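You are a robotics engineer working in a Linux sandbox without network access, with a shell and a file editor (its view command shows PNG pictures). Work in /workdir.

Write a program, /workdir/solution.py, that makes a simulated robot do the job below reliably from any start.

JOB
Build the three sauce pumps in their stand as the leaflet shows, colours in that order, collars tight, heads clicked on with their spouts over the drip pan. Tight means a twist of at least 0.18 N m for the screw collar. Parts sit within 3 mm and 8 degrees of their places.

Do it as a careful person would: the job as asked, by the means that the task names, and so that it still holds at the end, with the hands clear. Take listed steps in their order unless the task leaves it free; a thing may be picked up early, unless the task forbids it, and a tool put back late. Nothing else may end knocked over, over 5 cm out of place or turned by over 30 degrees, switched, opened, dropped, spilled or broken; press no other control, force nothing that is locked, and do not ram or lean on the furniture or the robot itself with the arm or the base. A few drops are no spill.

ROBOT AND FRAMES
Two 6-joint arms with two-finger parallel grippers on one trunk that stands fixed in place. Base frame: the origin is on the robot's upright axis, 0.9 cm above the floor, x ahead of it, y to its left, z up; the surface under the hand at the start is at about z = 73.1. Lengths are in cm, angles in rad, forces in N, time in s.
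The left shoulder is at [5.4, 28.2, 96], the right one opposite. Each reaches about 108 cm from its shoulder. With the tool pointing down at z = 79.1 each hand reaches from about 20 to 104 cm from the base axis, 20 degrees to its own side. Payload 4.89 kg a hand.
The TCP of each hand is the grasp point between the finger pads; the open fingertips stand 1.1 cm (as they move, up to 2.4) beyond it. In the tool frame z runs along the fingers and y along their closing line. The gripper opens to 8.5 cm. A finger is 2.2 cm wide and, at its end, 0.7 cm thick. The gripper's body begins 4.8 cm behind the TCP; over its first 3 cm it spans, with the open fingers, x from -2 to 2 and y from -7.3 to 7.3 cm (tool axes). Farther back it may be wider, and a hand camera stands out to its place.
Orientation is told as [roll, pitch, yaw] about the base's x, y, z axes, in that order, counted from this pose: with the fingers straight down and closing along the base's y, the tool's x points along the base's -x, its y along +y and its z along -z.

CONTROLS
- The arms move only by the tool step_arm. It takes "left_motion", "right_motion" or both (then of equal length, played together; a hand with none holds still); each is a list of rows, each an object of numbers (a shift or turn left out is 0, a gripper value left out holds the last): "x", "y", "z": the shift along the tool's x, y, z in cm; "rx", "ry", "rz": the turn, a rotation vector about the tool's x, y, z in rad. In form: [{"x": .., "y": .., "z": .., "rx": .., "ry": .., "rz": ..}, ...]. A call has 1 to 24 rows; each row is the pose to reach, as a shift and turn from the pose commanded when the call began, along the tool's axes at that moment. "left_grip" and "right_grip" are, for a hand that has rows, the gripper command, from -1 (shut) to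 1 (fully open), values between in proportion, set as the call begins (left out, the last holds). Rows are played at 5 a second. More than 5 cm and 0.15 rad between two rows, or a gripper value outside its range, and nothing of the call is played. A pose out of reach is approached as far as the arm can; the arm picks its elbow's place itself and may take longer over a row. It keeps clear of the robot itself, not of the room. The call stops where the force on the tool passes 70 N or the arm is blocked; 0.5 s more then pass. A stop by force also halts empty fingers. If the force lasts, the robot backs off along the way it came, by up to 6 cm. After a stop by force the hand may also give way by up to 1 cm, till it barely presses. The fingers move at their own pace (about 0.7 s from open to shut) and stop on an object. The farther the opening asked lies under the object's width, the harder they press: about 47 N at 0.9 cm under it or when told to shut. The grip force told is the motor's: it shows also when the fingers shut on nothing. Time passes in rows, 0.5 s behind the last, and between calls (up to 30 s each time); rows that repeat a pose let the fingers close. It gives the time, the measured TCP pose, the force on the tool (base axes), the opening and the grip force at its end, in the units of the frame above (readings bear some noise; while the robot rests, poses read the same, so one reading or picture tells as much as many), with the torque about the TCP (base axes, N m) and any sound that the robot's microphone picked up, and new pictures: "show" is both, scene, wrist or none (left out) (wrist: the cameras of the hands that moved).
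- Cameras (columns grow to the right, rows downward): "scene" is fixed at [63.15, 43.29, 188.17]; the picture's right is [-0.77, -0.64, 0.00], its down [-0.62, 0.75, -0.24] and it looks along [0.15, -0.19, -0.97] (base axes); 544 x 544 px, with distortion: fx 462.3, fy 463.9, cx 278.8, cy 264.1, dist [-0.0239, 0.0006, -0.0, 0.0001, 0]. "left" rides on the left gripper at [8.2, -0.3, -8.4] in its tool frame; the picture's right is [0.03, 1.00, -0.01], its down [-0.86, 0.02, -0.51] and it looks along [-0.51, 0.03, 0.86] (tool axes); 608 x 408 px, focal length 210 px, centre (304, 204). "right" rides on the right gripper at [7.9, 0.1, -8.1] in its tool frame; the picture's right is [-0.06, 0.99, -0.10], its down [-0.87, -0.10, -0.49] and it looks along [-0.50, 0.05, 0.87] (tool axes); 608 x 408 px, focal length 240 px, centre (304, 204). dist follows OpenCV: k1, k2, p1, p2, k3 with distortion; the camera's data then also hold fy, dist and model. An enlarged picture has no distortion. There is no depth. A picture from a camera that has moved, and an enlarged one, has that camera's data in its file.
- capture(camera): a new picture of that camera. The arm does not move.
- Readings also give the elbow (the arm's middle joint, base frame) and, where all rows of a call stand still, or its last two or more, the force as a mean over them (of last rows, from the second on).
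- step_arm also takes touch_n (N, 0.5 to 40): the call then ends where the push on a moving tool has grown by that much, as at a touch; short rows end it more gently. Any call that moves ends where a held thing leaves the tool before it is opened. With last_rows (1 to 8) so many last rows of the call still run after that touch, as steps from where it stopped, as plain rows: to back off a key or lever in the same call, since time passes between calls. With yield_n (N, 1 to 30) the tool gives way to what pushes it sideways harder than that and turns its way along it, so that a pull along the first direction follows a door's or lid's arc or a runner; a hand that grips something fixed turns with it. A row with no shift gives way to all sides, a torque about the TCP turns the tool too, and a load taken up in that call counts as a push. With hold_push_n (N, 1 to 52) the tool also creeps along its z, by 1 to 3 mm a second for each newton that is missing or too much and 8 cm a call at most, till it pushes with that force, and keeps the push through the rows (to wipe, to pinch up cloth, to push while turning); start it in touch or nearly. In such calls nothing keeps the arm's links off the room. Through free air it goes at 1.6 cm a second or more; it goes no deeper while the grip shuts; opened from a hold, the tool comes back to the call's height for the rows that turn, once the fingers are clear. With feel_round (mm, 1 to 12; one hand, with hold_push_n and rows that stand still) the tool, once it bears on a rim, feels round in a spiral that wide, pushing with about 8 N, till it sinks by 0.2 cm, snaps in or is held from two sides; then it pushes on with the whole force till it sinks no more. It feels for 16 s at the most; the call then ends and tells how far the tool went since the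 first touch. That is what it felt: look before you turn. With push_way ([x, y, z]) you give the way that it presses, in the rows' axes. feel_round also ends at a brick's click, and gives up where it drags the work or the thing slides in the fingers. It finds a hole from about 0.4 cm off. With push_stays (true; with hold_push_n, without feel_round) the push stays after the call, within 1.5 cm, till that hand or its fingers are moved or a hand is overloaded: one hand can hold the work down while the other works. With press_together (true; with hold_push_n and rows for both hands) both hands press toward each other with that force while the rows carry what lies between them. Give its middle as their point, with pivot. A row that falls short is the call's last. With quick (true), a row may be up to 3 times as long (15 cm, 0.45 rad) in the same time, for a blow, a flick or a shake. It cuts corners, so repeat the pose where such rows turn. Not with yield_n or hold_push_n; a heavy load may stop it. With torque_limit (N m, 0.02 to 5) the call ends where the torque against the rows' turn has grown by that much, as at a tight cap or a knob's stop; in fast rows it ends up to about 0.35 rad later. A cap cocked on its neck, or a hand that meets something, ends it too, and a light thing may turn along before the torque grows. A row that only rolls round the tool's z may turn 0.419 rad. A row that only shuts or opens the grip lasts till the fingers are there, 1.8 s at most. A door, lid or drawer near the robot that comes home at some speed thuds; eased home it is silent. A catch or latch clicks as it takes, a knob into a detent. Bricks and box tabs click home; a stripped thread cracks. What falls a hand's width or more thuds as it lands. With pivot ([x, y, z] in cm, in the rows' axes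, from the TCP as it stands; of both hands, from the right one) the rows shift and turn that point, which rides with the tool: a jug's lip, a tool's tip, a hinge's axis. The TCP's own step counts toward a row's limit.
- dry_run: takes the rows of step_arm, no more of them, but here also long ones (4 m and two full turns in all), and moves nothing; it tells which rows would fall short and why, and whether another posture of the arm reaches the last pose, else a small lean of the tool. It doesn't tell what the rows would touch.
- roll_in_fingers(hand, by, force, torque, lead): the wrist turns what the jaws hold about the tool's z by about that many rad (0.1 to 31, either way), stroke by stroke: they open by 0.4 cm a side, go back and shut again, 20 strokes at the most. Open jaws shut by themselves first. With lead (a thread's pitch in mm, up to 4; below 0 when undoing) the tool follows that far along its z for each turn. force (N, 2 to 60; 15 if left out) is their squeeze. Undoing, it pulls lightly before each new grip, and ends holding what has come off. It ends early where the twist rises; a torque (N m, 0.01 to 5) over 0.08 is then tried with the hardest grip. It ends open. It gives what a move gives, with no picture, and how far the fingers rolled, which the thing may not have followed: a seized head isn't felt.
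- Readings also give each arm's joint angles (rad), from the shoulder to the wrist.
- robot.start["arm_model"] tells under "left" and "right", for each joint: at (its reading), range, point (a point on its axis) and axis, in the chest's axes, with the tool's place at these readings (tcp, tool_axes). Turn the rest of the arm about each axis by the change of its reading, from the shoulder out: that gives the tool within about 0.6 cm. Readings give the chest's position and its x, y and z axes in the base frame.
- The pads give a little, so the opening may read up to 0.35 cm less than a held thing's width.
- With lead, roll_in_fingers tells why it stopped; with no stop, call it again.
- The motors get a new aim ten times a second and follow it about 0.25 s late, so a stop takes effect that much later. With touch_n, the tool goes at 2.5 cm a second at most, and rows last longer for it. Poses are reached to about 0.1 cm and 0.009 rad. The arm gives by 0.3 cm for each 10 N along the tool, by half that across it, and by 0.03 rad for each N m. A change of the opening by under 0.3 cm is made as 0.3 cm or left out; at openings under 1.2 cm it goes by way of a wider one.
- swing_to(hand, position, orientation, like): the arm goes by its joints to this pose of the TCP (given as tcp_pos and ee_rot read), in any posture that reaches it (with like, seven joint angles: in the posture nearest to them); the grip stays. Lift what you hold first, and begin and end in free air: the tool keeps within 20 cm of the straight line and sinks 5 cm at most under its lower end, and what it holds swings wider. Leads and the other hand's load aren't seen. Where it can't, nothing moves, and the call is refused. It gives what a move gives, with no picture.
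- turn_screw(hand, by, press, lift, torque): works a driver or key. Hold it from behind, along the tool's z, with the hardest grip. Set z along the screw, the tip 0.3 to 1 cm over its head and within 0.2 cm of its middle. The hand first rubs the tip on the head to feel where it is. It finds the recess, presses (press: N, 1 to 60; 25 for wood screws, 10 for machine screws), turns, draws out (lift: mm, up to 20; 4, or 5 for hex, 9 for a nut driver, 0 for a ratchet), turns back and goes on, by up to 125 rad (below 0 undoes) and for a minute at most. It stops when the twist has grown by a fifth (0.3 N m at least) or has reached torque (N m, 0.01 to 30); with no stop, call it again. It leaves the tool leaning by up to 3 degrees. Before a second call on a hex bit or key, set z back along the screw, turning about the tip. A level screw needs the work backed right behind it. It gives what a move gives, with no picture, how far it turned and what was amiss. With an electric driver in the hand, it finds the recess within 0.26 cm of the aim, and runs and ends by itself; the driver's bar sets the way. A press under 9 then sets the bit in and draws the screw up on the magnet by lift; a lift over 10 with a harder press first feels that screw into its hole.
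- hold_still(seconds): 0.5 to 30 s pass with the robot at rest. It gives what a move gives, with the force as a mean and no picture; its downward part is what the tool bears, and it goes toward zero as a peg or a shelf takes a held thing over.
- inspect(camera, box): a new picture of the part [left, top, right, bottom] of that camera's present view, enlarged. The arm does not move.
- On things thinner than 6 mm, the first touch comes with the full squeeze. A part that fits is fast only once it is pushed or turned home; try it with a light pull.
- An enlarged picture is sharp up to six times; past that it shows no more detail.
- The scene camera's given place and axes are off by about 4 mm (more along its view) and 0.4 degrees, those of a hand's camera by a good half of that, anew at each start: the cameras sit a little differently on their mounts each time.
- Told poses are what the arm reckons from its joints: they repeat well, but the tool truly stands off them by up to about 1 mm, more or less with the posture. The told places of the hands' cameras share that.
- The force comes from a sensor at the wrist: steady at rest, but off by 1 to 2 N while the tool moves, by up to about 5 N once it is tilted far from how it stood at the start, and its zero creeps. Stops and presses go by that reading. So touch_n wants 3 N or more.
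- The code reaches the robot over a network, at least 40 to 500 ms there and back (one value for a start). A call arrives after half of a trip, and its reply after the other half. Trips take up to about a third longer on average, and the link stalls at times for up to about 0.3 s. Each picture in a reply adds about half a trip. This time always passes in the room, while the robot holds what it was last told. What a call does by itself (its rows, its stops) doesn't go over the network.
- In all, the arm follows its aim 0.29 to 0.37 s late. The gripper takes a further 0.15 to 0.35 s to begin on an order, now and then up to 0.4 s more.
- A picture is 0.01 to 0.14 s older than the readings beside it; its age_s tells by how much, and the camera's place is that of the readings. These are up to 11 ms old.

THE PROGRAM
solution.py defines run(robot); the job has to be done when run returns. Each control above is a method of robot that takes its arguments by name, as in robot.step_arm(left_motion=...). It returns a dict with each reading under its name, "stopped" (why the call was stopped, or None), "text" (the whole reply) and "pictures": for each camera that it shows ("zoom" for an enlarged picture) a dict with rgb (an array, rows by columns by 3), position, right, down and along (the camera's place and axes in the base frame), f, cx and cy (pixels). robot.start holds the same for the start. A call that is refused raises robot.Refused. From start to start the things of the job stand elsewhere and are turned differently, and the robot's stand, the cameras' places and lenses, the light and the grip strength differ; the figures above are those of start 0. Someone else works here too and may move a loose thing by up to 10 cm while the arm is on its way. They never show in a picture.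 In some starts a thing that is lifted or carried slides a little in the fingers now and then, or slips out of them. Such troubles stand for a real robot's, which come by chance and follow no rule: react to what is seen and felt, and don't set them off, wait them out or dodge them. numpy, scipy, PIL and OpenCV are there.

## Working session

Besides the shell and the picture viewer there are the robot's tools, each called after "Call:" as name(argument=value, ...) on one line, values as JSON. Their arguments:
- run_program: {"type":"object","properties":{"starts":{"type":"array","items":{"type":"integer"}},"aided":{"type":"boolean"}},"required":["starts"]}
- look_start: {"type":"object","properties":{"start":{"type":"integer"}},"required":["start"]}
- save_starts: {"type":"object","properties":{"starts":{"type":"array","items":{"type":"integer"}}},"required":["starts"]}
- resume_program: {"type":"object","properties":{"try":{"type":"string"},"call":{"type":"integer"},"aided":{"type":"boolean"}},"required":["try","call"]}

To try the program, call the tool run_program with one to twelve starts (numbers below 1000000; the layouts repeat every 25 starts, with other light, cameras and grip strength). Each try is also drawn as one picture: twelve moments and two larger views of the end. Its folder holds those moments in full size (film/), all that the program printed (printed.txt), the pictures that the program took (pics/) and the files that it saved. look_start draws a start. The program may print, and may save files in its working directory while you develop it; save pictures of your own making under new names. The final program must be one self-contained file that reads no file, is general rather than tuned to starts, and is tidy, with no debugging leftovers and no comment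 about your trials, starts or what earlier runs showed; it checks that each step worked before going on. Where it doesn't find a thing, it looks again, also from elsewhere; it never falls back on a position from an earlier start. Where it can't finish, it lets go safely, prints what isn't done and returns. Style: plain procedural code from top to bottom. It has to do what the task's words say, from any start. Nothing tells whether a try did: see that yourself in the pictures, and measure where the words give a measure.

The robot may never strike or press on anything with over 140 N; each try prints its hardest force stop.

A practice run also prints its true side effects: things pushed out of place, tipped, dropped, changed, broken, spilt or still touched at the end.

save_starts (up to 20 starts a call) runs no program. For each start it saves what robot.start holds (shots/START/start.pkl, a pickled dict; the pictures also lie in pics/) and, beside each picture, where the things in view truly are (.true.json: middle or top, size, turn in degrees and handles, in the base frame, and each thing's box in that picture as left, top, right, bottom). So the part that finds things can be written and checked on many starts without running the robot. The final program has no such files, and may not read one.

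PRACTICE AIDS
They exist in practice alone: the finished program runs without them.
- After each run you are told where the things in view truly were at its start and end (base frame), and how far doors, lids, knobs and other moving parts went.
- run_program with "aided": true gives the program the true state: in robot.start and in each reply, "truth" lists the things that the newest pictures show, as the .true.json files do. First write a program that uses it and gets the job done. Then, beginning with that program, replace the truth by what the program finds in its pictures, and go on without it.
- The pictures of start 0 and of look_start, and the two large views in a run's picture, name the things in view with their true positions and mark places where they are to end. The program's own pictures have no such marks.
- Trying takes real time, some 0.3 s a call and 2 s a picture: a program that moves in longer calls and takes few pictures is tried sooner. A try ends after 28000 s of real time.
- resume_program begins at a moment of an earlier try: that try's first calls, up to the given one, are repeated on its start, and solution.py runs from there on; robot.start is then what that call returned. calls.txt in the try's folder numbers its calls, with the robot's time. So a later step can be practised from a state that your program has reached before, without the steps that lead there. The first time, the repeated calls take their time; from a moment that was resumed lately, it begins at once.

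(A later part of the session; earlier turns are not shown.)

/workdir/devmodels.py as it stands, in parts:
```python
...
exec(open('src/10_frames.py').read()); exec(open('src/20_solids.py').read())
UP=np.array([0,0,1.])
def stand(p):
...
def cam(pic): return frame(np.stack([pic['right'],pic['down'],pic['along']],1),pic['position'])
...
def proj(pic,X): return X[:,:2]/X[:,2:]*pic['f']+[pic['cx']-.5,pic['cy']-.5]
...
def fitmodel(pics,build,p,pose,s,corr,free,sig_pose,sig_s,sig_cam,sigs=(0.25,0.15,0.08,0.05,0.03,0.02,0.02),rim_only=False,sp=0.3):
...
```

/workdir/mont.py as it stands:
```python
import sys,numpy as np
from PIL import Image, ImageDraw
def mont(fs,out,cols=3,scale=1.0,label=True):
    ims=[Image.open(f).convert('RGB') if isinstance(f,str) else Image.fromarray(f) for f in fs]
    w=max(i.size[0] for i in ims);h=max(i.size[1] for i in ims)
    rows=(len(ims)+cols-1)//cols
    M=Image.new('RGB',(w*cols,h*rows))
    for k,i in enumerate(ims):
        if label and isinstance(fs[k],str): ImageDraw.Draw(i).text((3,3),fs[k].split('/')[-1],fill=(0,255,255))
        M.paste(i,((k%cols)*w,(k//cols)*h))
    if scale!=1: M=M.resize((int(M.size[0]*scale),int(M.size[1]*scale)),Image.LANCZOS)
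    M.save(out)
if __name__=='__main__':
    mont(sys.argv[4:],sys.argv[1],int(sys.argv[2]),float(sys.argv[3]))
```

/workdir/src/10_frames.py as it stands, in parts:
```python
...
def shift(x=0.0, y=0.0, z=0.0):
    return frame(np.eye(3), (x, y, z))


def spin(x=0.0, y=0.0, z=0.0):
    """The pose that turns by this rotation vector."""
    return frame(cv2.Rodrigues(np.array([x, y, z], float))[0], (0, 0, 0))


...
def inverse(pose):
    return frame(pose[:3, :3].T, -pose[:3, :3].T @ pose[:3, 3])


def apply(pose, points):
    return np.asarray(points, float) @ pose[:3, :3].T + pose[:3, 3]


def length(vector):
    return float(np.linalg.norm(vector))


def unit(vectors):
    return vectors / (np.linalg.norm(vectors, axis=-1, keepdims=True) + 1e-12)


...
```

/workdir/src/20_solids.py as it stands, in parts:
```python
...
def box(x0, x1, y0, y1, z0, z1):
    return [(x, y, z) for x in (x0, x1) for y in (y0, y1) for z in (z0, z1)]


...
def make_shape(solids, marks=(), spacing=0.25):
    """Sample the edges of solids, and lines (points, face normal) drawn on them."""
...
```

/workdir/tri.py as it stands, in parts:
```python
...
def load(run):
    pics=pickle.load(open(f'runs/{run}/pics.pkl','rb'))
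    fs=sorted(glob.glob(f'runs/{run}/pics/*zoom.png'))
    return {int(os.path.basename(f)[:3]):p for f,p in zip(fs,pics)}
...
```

Call:
run_program(starts=[6], aided=true)

```text
start 6: the program ran to its end; ended at 43 s after 22 calls; force stops 0; side effects: none; picture: runs/009_start6/film.png
truly, at the start (base frame, cm): pump stand middle [83.6, 22.8, 76.5], turned 53.0 degrees; pump bottle middle [66.3, 49.9, 79.4], turned -110.0 degrees; pump barrel middle [94.9, 51.7, 75.1], turned 97.0 degrees; pump plunger middle [79.8, 58.8, 78.1], turned -89.0 degrees; name plate middle [73.9, -2.3, 76.7], turned -92.0 degrees; pump bottle middle [73.8, 70.3, 79.4], turned -174.0 degrees; pump barrel middle [85.1, 71.1, 75.1], turned 170.0 degrees; pump plunger middle [79.9, 53.5, 78.1], turned -28.0 degrees; name plate middle [77.2, -2.9, 76.7], turned -92.0 degrees; pump bottle middle [67.1, 42.1, 79.4], turned -3.0 degrees; pump barrel middle [89.9, 40.4, 75.1], turned 93.0 degrees; pump plunger middle [80.0, 48.3, 78.1], turned 151.0 degrees; name plate middle [70.6, -2.1, 76.7], turned -92.0 degrees; drip pan middle [66.2, 13.9, 75.1], turned -95.0 degrees; screw collar middle [93.7, 3.3, 75.6], turned -59.0 degrees; pump head middle [102.7, -10.5, 75.4], turned 173.0 degrees
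truly, at the end (base frame, cm): pump stand middle [83.6, 22.8, 76.5], turned 53.0 degrees; pump bottle middle [66.3, 49.9, 79.4], turned -110.0 degrees; pump barrel middle [94.9, 51.7, 75.1], turned 97.0 degrees; pump plunger middle [79.8, 58.7, 78.1], turned -89.0 degrees; name plate middle [73.9, -2.3, 76.7], turned -92.0 degrees; pump bottle middle [73.8, 70.3, 79.4], turned -174.0 degrees; pump barrel middle [85.1, 71.1, 75.1], turned 170.0 degrees; pump plunger middle [79.9, 53.5, 78.1], turned -28.0 degrees; name plate middle [77.2, -2.9, 76.7], turned -92.0 degrees; pump bottle middle [67.1, 42.1, 79.4], turned -3.0 degrees; pump barrel middle [89.9, 40.4, 75.1], turned 93.0 degrees; pump plunger middle [80.0, 48.3, 78.1], turned 151.0 degrees; name plate middle [70.6, -2.1, 76.7], turned -92.0 degrees; drip pan middle [66.2, 13.9, 75.1], turned -95.0 degrees; screw collar middle [93.7, 3.3, 75.6], turned -59.0 degrees; pump head middle [102.7, -10.5, 75.4], turned 173.0 degrees
down [85.59 53.69 83.05] [0.8 0.2 0.2] [-0.02, 0.12, 0.01] 8.52 0.0 None
shut [85.59 53.69 83.07] [0.8 0.7 0.2] [-0.2, 0.13, 0.07] 4.68 38.9 None
up [85.6  53.67 83.54] [ 0.6  0.  -5.6] [0.0, -0.09, 0.0] 4.68 38.9 None
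up [85.6  53.6  84.45] [ 0.2  0.3 -5.8] [-0.03, -0.15, -0.01] 4.68 38.4 None
up [85.56 53.61 85.28] [ 0.2  0.6 -5.8] [-0.09, -0.16, -0.02] 4.68 38.2 None
open [85.55 53.66 83.08] [0.1 0.5 0.2] [-0.07, 0.02, -0.01] 8.52 0.1 None
touch [66.19 13.91 77.07] [0.5 0.3 0.1] [-0.04, 0.07, 0.01] 0.0 31.0 None
clock: 41.9
left_tcp_pos: [66.19, 13.91, 77.07]
left_ee_rot: [-0.002, 0.0, -0.091]
left_contact_force: [0.5, 0.3, 0.1]
left_ft_torque: [-0.04, 0.07, 0.01]
left_grip_width: 0.0
left_finger_force: 31.0
left_joint angles: [0.232, 0.691, 0.0, 1.656, 2.346, 1.569, 0.143]
left_elbow: [32.2, 35.1, 128.71]
right_tcp_pos: [53.42, -17.05, 108.65]
right_ee_rot: [0.0, 0.0, 0.0]
right_contact_force: [0.2, 0.2, -0.2]
right_ft_torque: [-0.02, 0.02, 0.0]
right_grip_width: 8.52
right_finger_force: 0.0
right_joint angles: [0.232, 0.072, 0.0, 1.641, 1.712, 1.571, 0.23]
right_elbow: [8.81, -40.6, 138.42]
left joints allow a turn about the tool's z of: [3.142, -2.793]
chest position: [-0.0, 0.01, 96.0]
chest axes: [[1.0, 0.0, 0.0], [0.0, 1.0, 0.0], [0.0, 0.0, 1.0]] tip above table 0.4887062103595383
up [66.19 13.93 83.13] [ 0.8  0.2 -0.7] [-0.03, 0.11, 0.0] 0.0 31.3 None
```

```bash
cd /workdir; python3 mont.py tmp/a.png 3 1 $(ls runs/009_start6/pics/*.png | grep -v 000_)
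```

```text
(no output)
```

View /workdir/tmp/a.png

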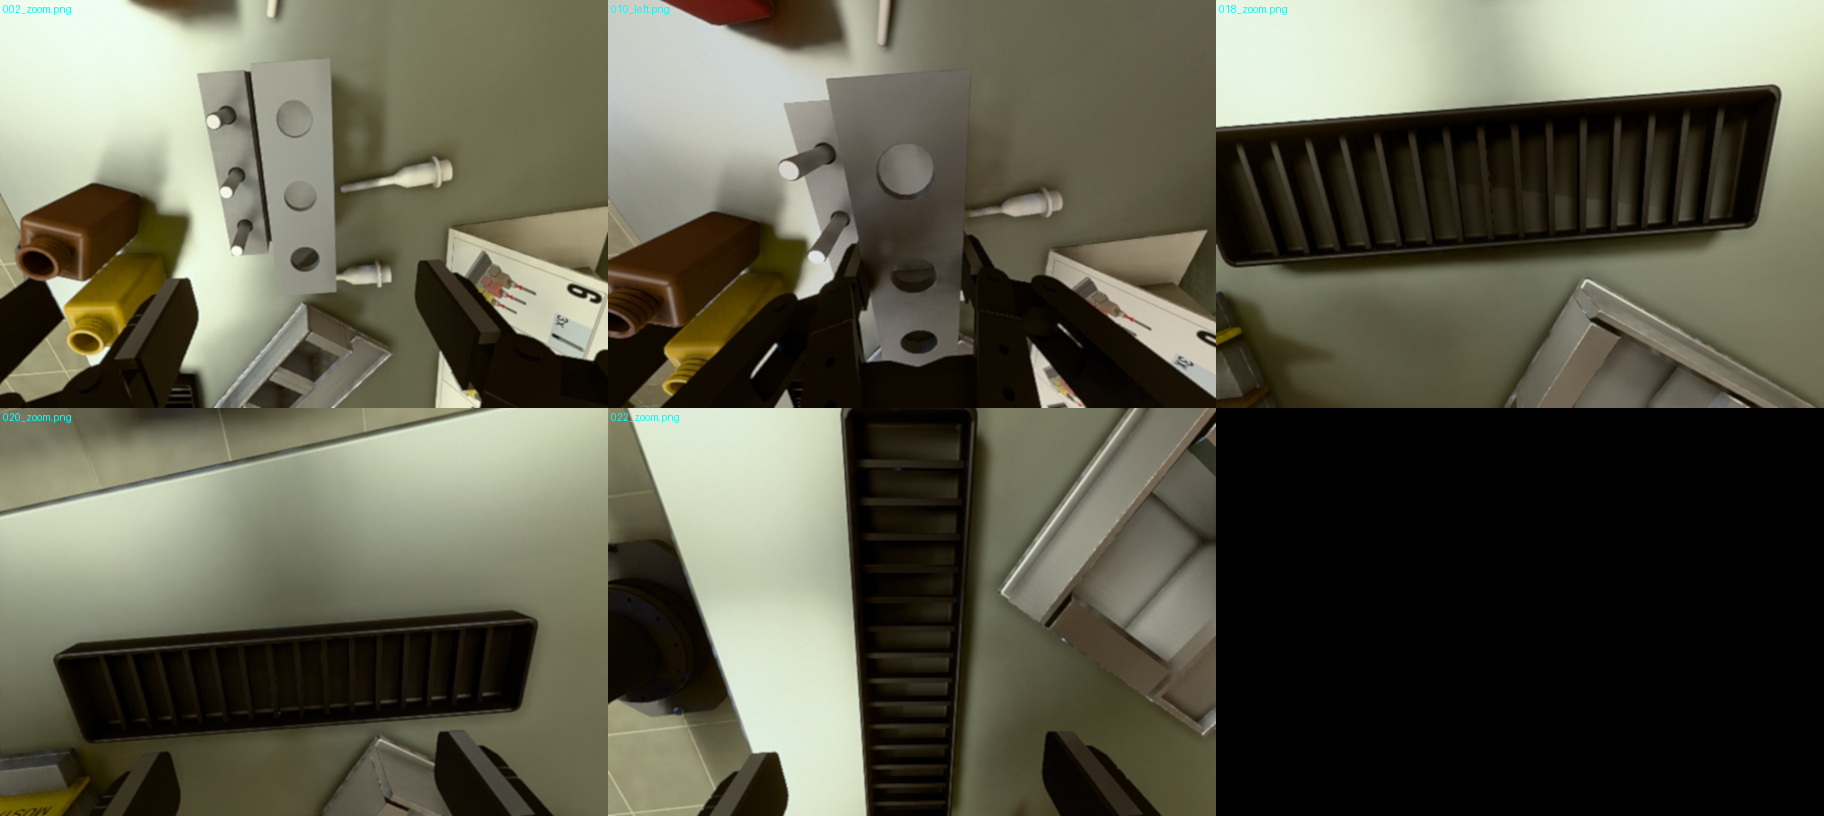

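```bash
cd /workdir && cat > m5.py <<'EOF'
from devmodels import *
import pickle,mont
def ray(p,u,v): return unit(p['along']+p['right']*(u-p['cx'])/p['f']+p['down']*(v-p['cy'])/p['f'])
P=pickle.load(open('runs/008_start7/pics.pkl','rb'))
def ground(p,u,v,z): r=ray(p,u,v); return p['position']+r*(z-p['position'][2])/r[2]
a,b=ground(P[5],196,207,75),ground(P[5],403,219,75)
print(a,b,ground(P[6],69,204,75),ground(P[6],285,213,75))
def leaf(p): return make_shape([box(-p['a'],p['a'],0,p['L'],-0.05,0)],[],0.8)
pose=shift(*(a+b)/2)@spin(z=math.atan2(*(a-b)[1::-1]))@spin(x=1.05)
pics=[p for p in P if p['tag']!='fingers']
p,pose,s,c=fitmodel(pics,leaf,dict(a=length(a-b)/2,L=30.),pose,1.,np.eye(4),[],[1,1,1,.1,.1,.1],0.05,[0]*6,sigs=(1,1,.7,.5,.3,.2,.15,.1))
print(Rotation.from_matrix(pose[:3,:3]).as_euler('xyz',degrees=True),p['a']*s)
def rect(pic,pose,x0,x1,y0,y1,res):
    X,Y=np.meshgrid(np.arange(x0,x1,res),np.arange(y1,y0,-res)); Q=apply(inverse(cam(pic))@pose,np.stack([X.ravel(),Y.ravel(),0*X.ravel()],1))
    return cv2.remap(pic['rgb'],proj(pic,Q).reshape(*X.shape,2).astype(np.float32),None,cv2.INTER_CUBIC)
S=pickle.load(open('shots/7/start.pkl','rb'))['pictures']['scene']
mont.mont([rect(q,pose,-25,25,-3,37,1/12) for q in (P[5],P[6],P[9],P[14],P[4],S)],'tmp/a.png',3,1)
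EOF
python3 m5.py
```

```text
[104.13138752  -2.86844104  75.        ] [105.47609604  40.92452168  75.        ] [104.43996566  -3.75373251  75.        ] [104.91669528  40.50726864  75.        ]Traceback (most recent call last):
  File "/workdir/m5.py", line 11, in <module>
    p,pose,s,c=fitmodel(pics,leaf,dict(a=length(a-b)/2,L=30.),pose,1.,np.eye(4),[],[1,1,1,.1,.1,.1],0.05,[0]*6,sigs=(1,1,.7,.5,.3,.2,.15,.1))
               ~~~~~~~~^^^^^^^^^^^^^^^^^^^^^^^^^^^^^^^^^^^^^^^^^^^^^^^^^^^^^^^^^^^^^^^^^^^^^^^^^^^^^^^^^^^^^^^^^^^^^^^^^^^^^^^^^^^^^^^^^^^^^^
  File "/workdir/devmodels.py", line 109, in fitmodel
    pose=pose@frame(turned(x[3:6]),x[:3]);s*=1+x[6];corr=corr@frame(turned(x[10:13]),x[7:10])
                    ^^^^^^
NameError: name 'turned' is not defined. Did you mean: 'turns'?
```

View /workdir/tmp/a.png

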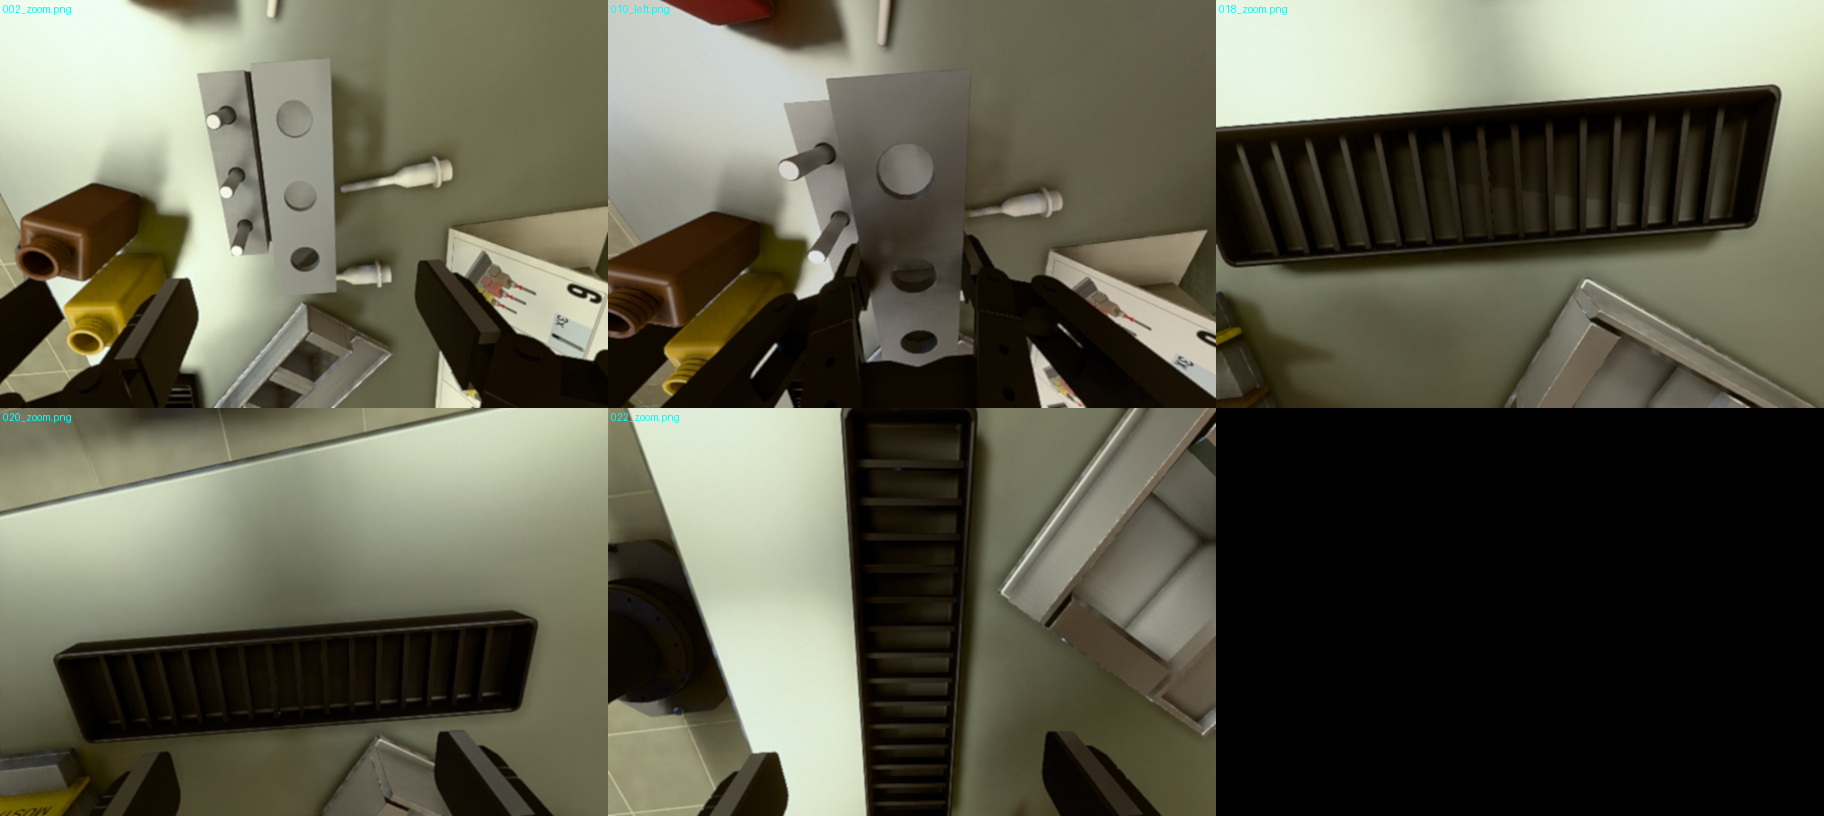

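```bash
cd /workdir && sed -i 's/^UP=np.array(\[0,0,1.\])/turned=lambda v:spin(*v)[:3,:3]/' devmodels.py && python3 m5.py
```

```text
[104.13138752  -2.86844104  75.        ] [105.47609604  40.92452168  75.        ] [104.43996566  -3.75373251  75.        ] [104.91669528  40.50726864  75.        ]
inl 0.58 rms 0.0973 pos [104.342  19.367  75.589] rot [ 46.06 -48.23 -82.47] s 0.9806 corr [0. 0. 0.] [-0.  0. -0.]
[ 60.31259168  -0.33940057 -92.05161979] 21.48158894722088
```

View /workdir/tmp/a.png

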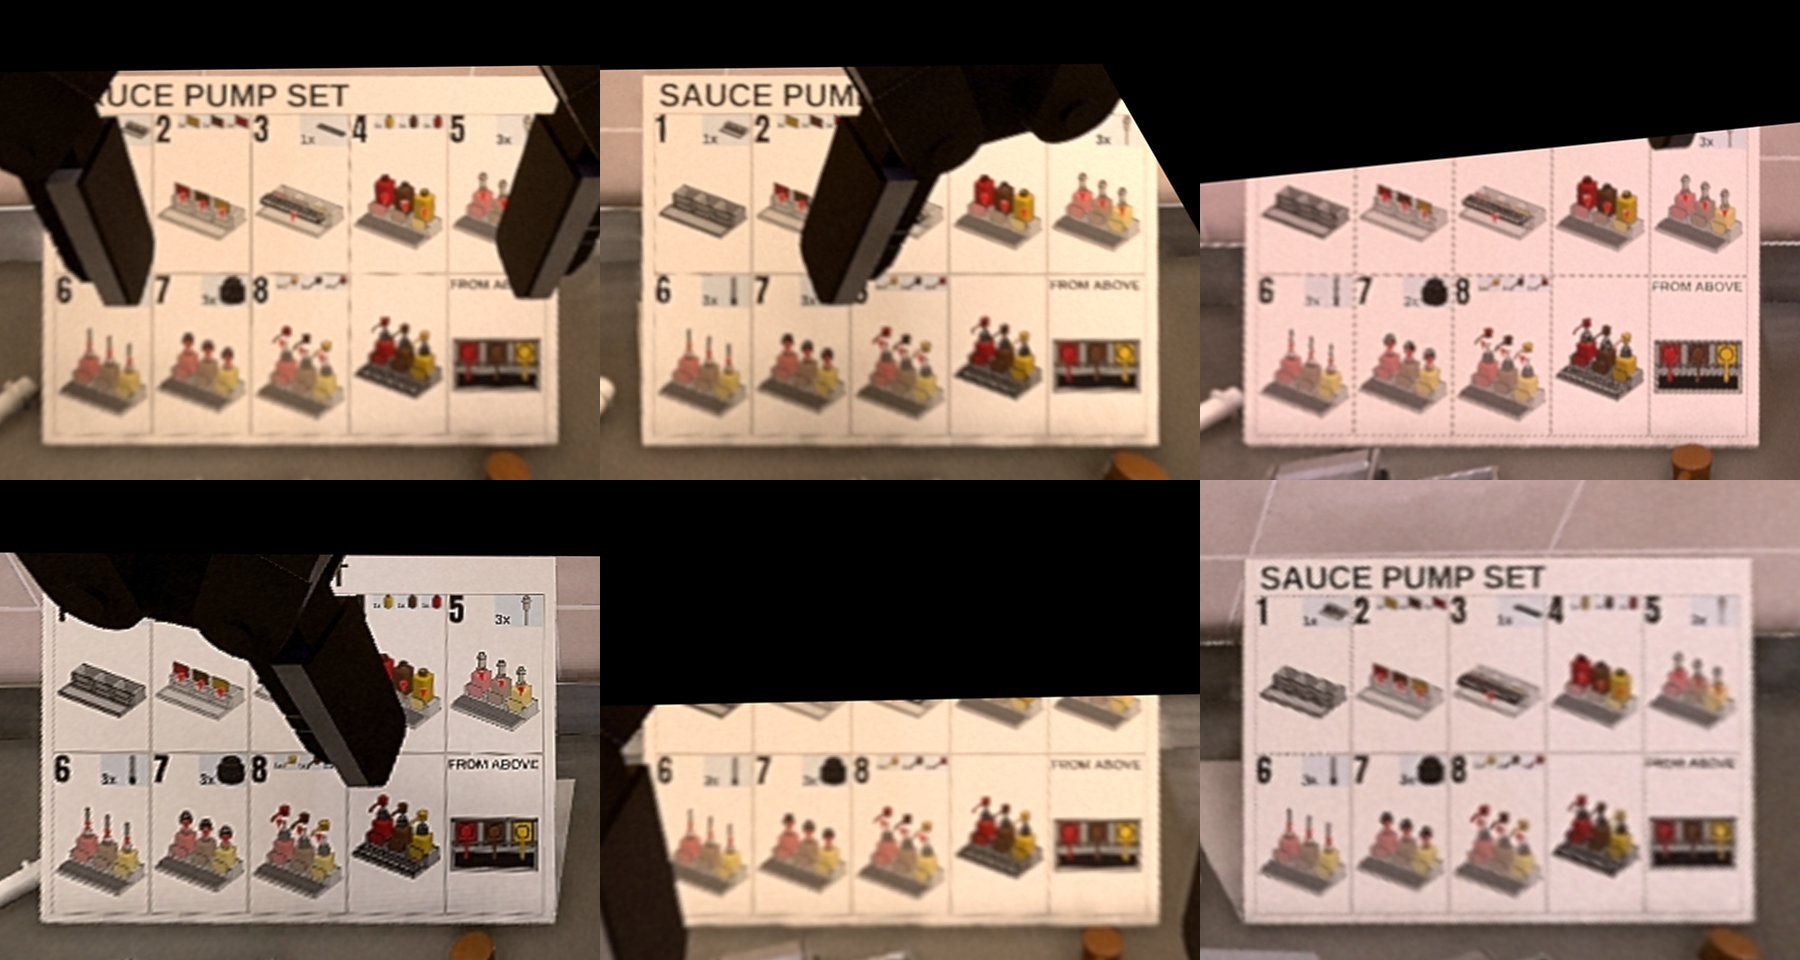

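```bash
cd /workdir
cat > m6.py <<'EOF'
from devmodels import *
import pickle,mont
def rect(pic,pose,x0,x1,y0,y1,res):
    X,Y=np.meshgrid(np.arange(x0,x1,res),np.arange(y1,y0,-res)); Q=apply(inverse(cam(pic))@pose,np.stack([X.ravel(),Y.ravel(),0*X.ravel()],1))
    return cv2.remap(pic['rgb'],proj(pic,Q).reshape(*X.shape,2).astype(np.float32),None,cv2.INTER_CUBIC)
g=lambda a:(255*(a/255.)**0.55).astype(np.uint8)
ims=[]
for k,i in((1,11),(5,1),(10,11)):
    P=pickle.load(open(f'runs/008_start{k}/pics.pkl','rb')); ims+=[g(P[i]['rgb'])[150:],g(P[i+1]['rgb'])[150:]]
mont.mont(ims,'tmp/a.png',2,1.1)
EOF
python3 m6.py
```

```text
(no output)
```

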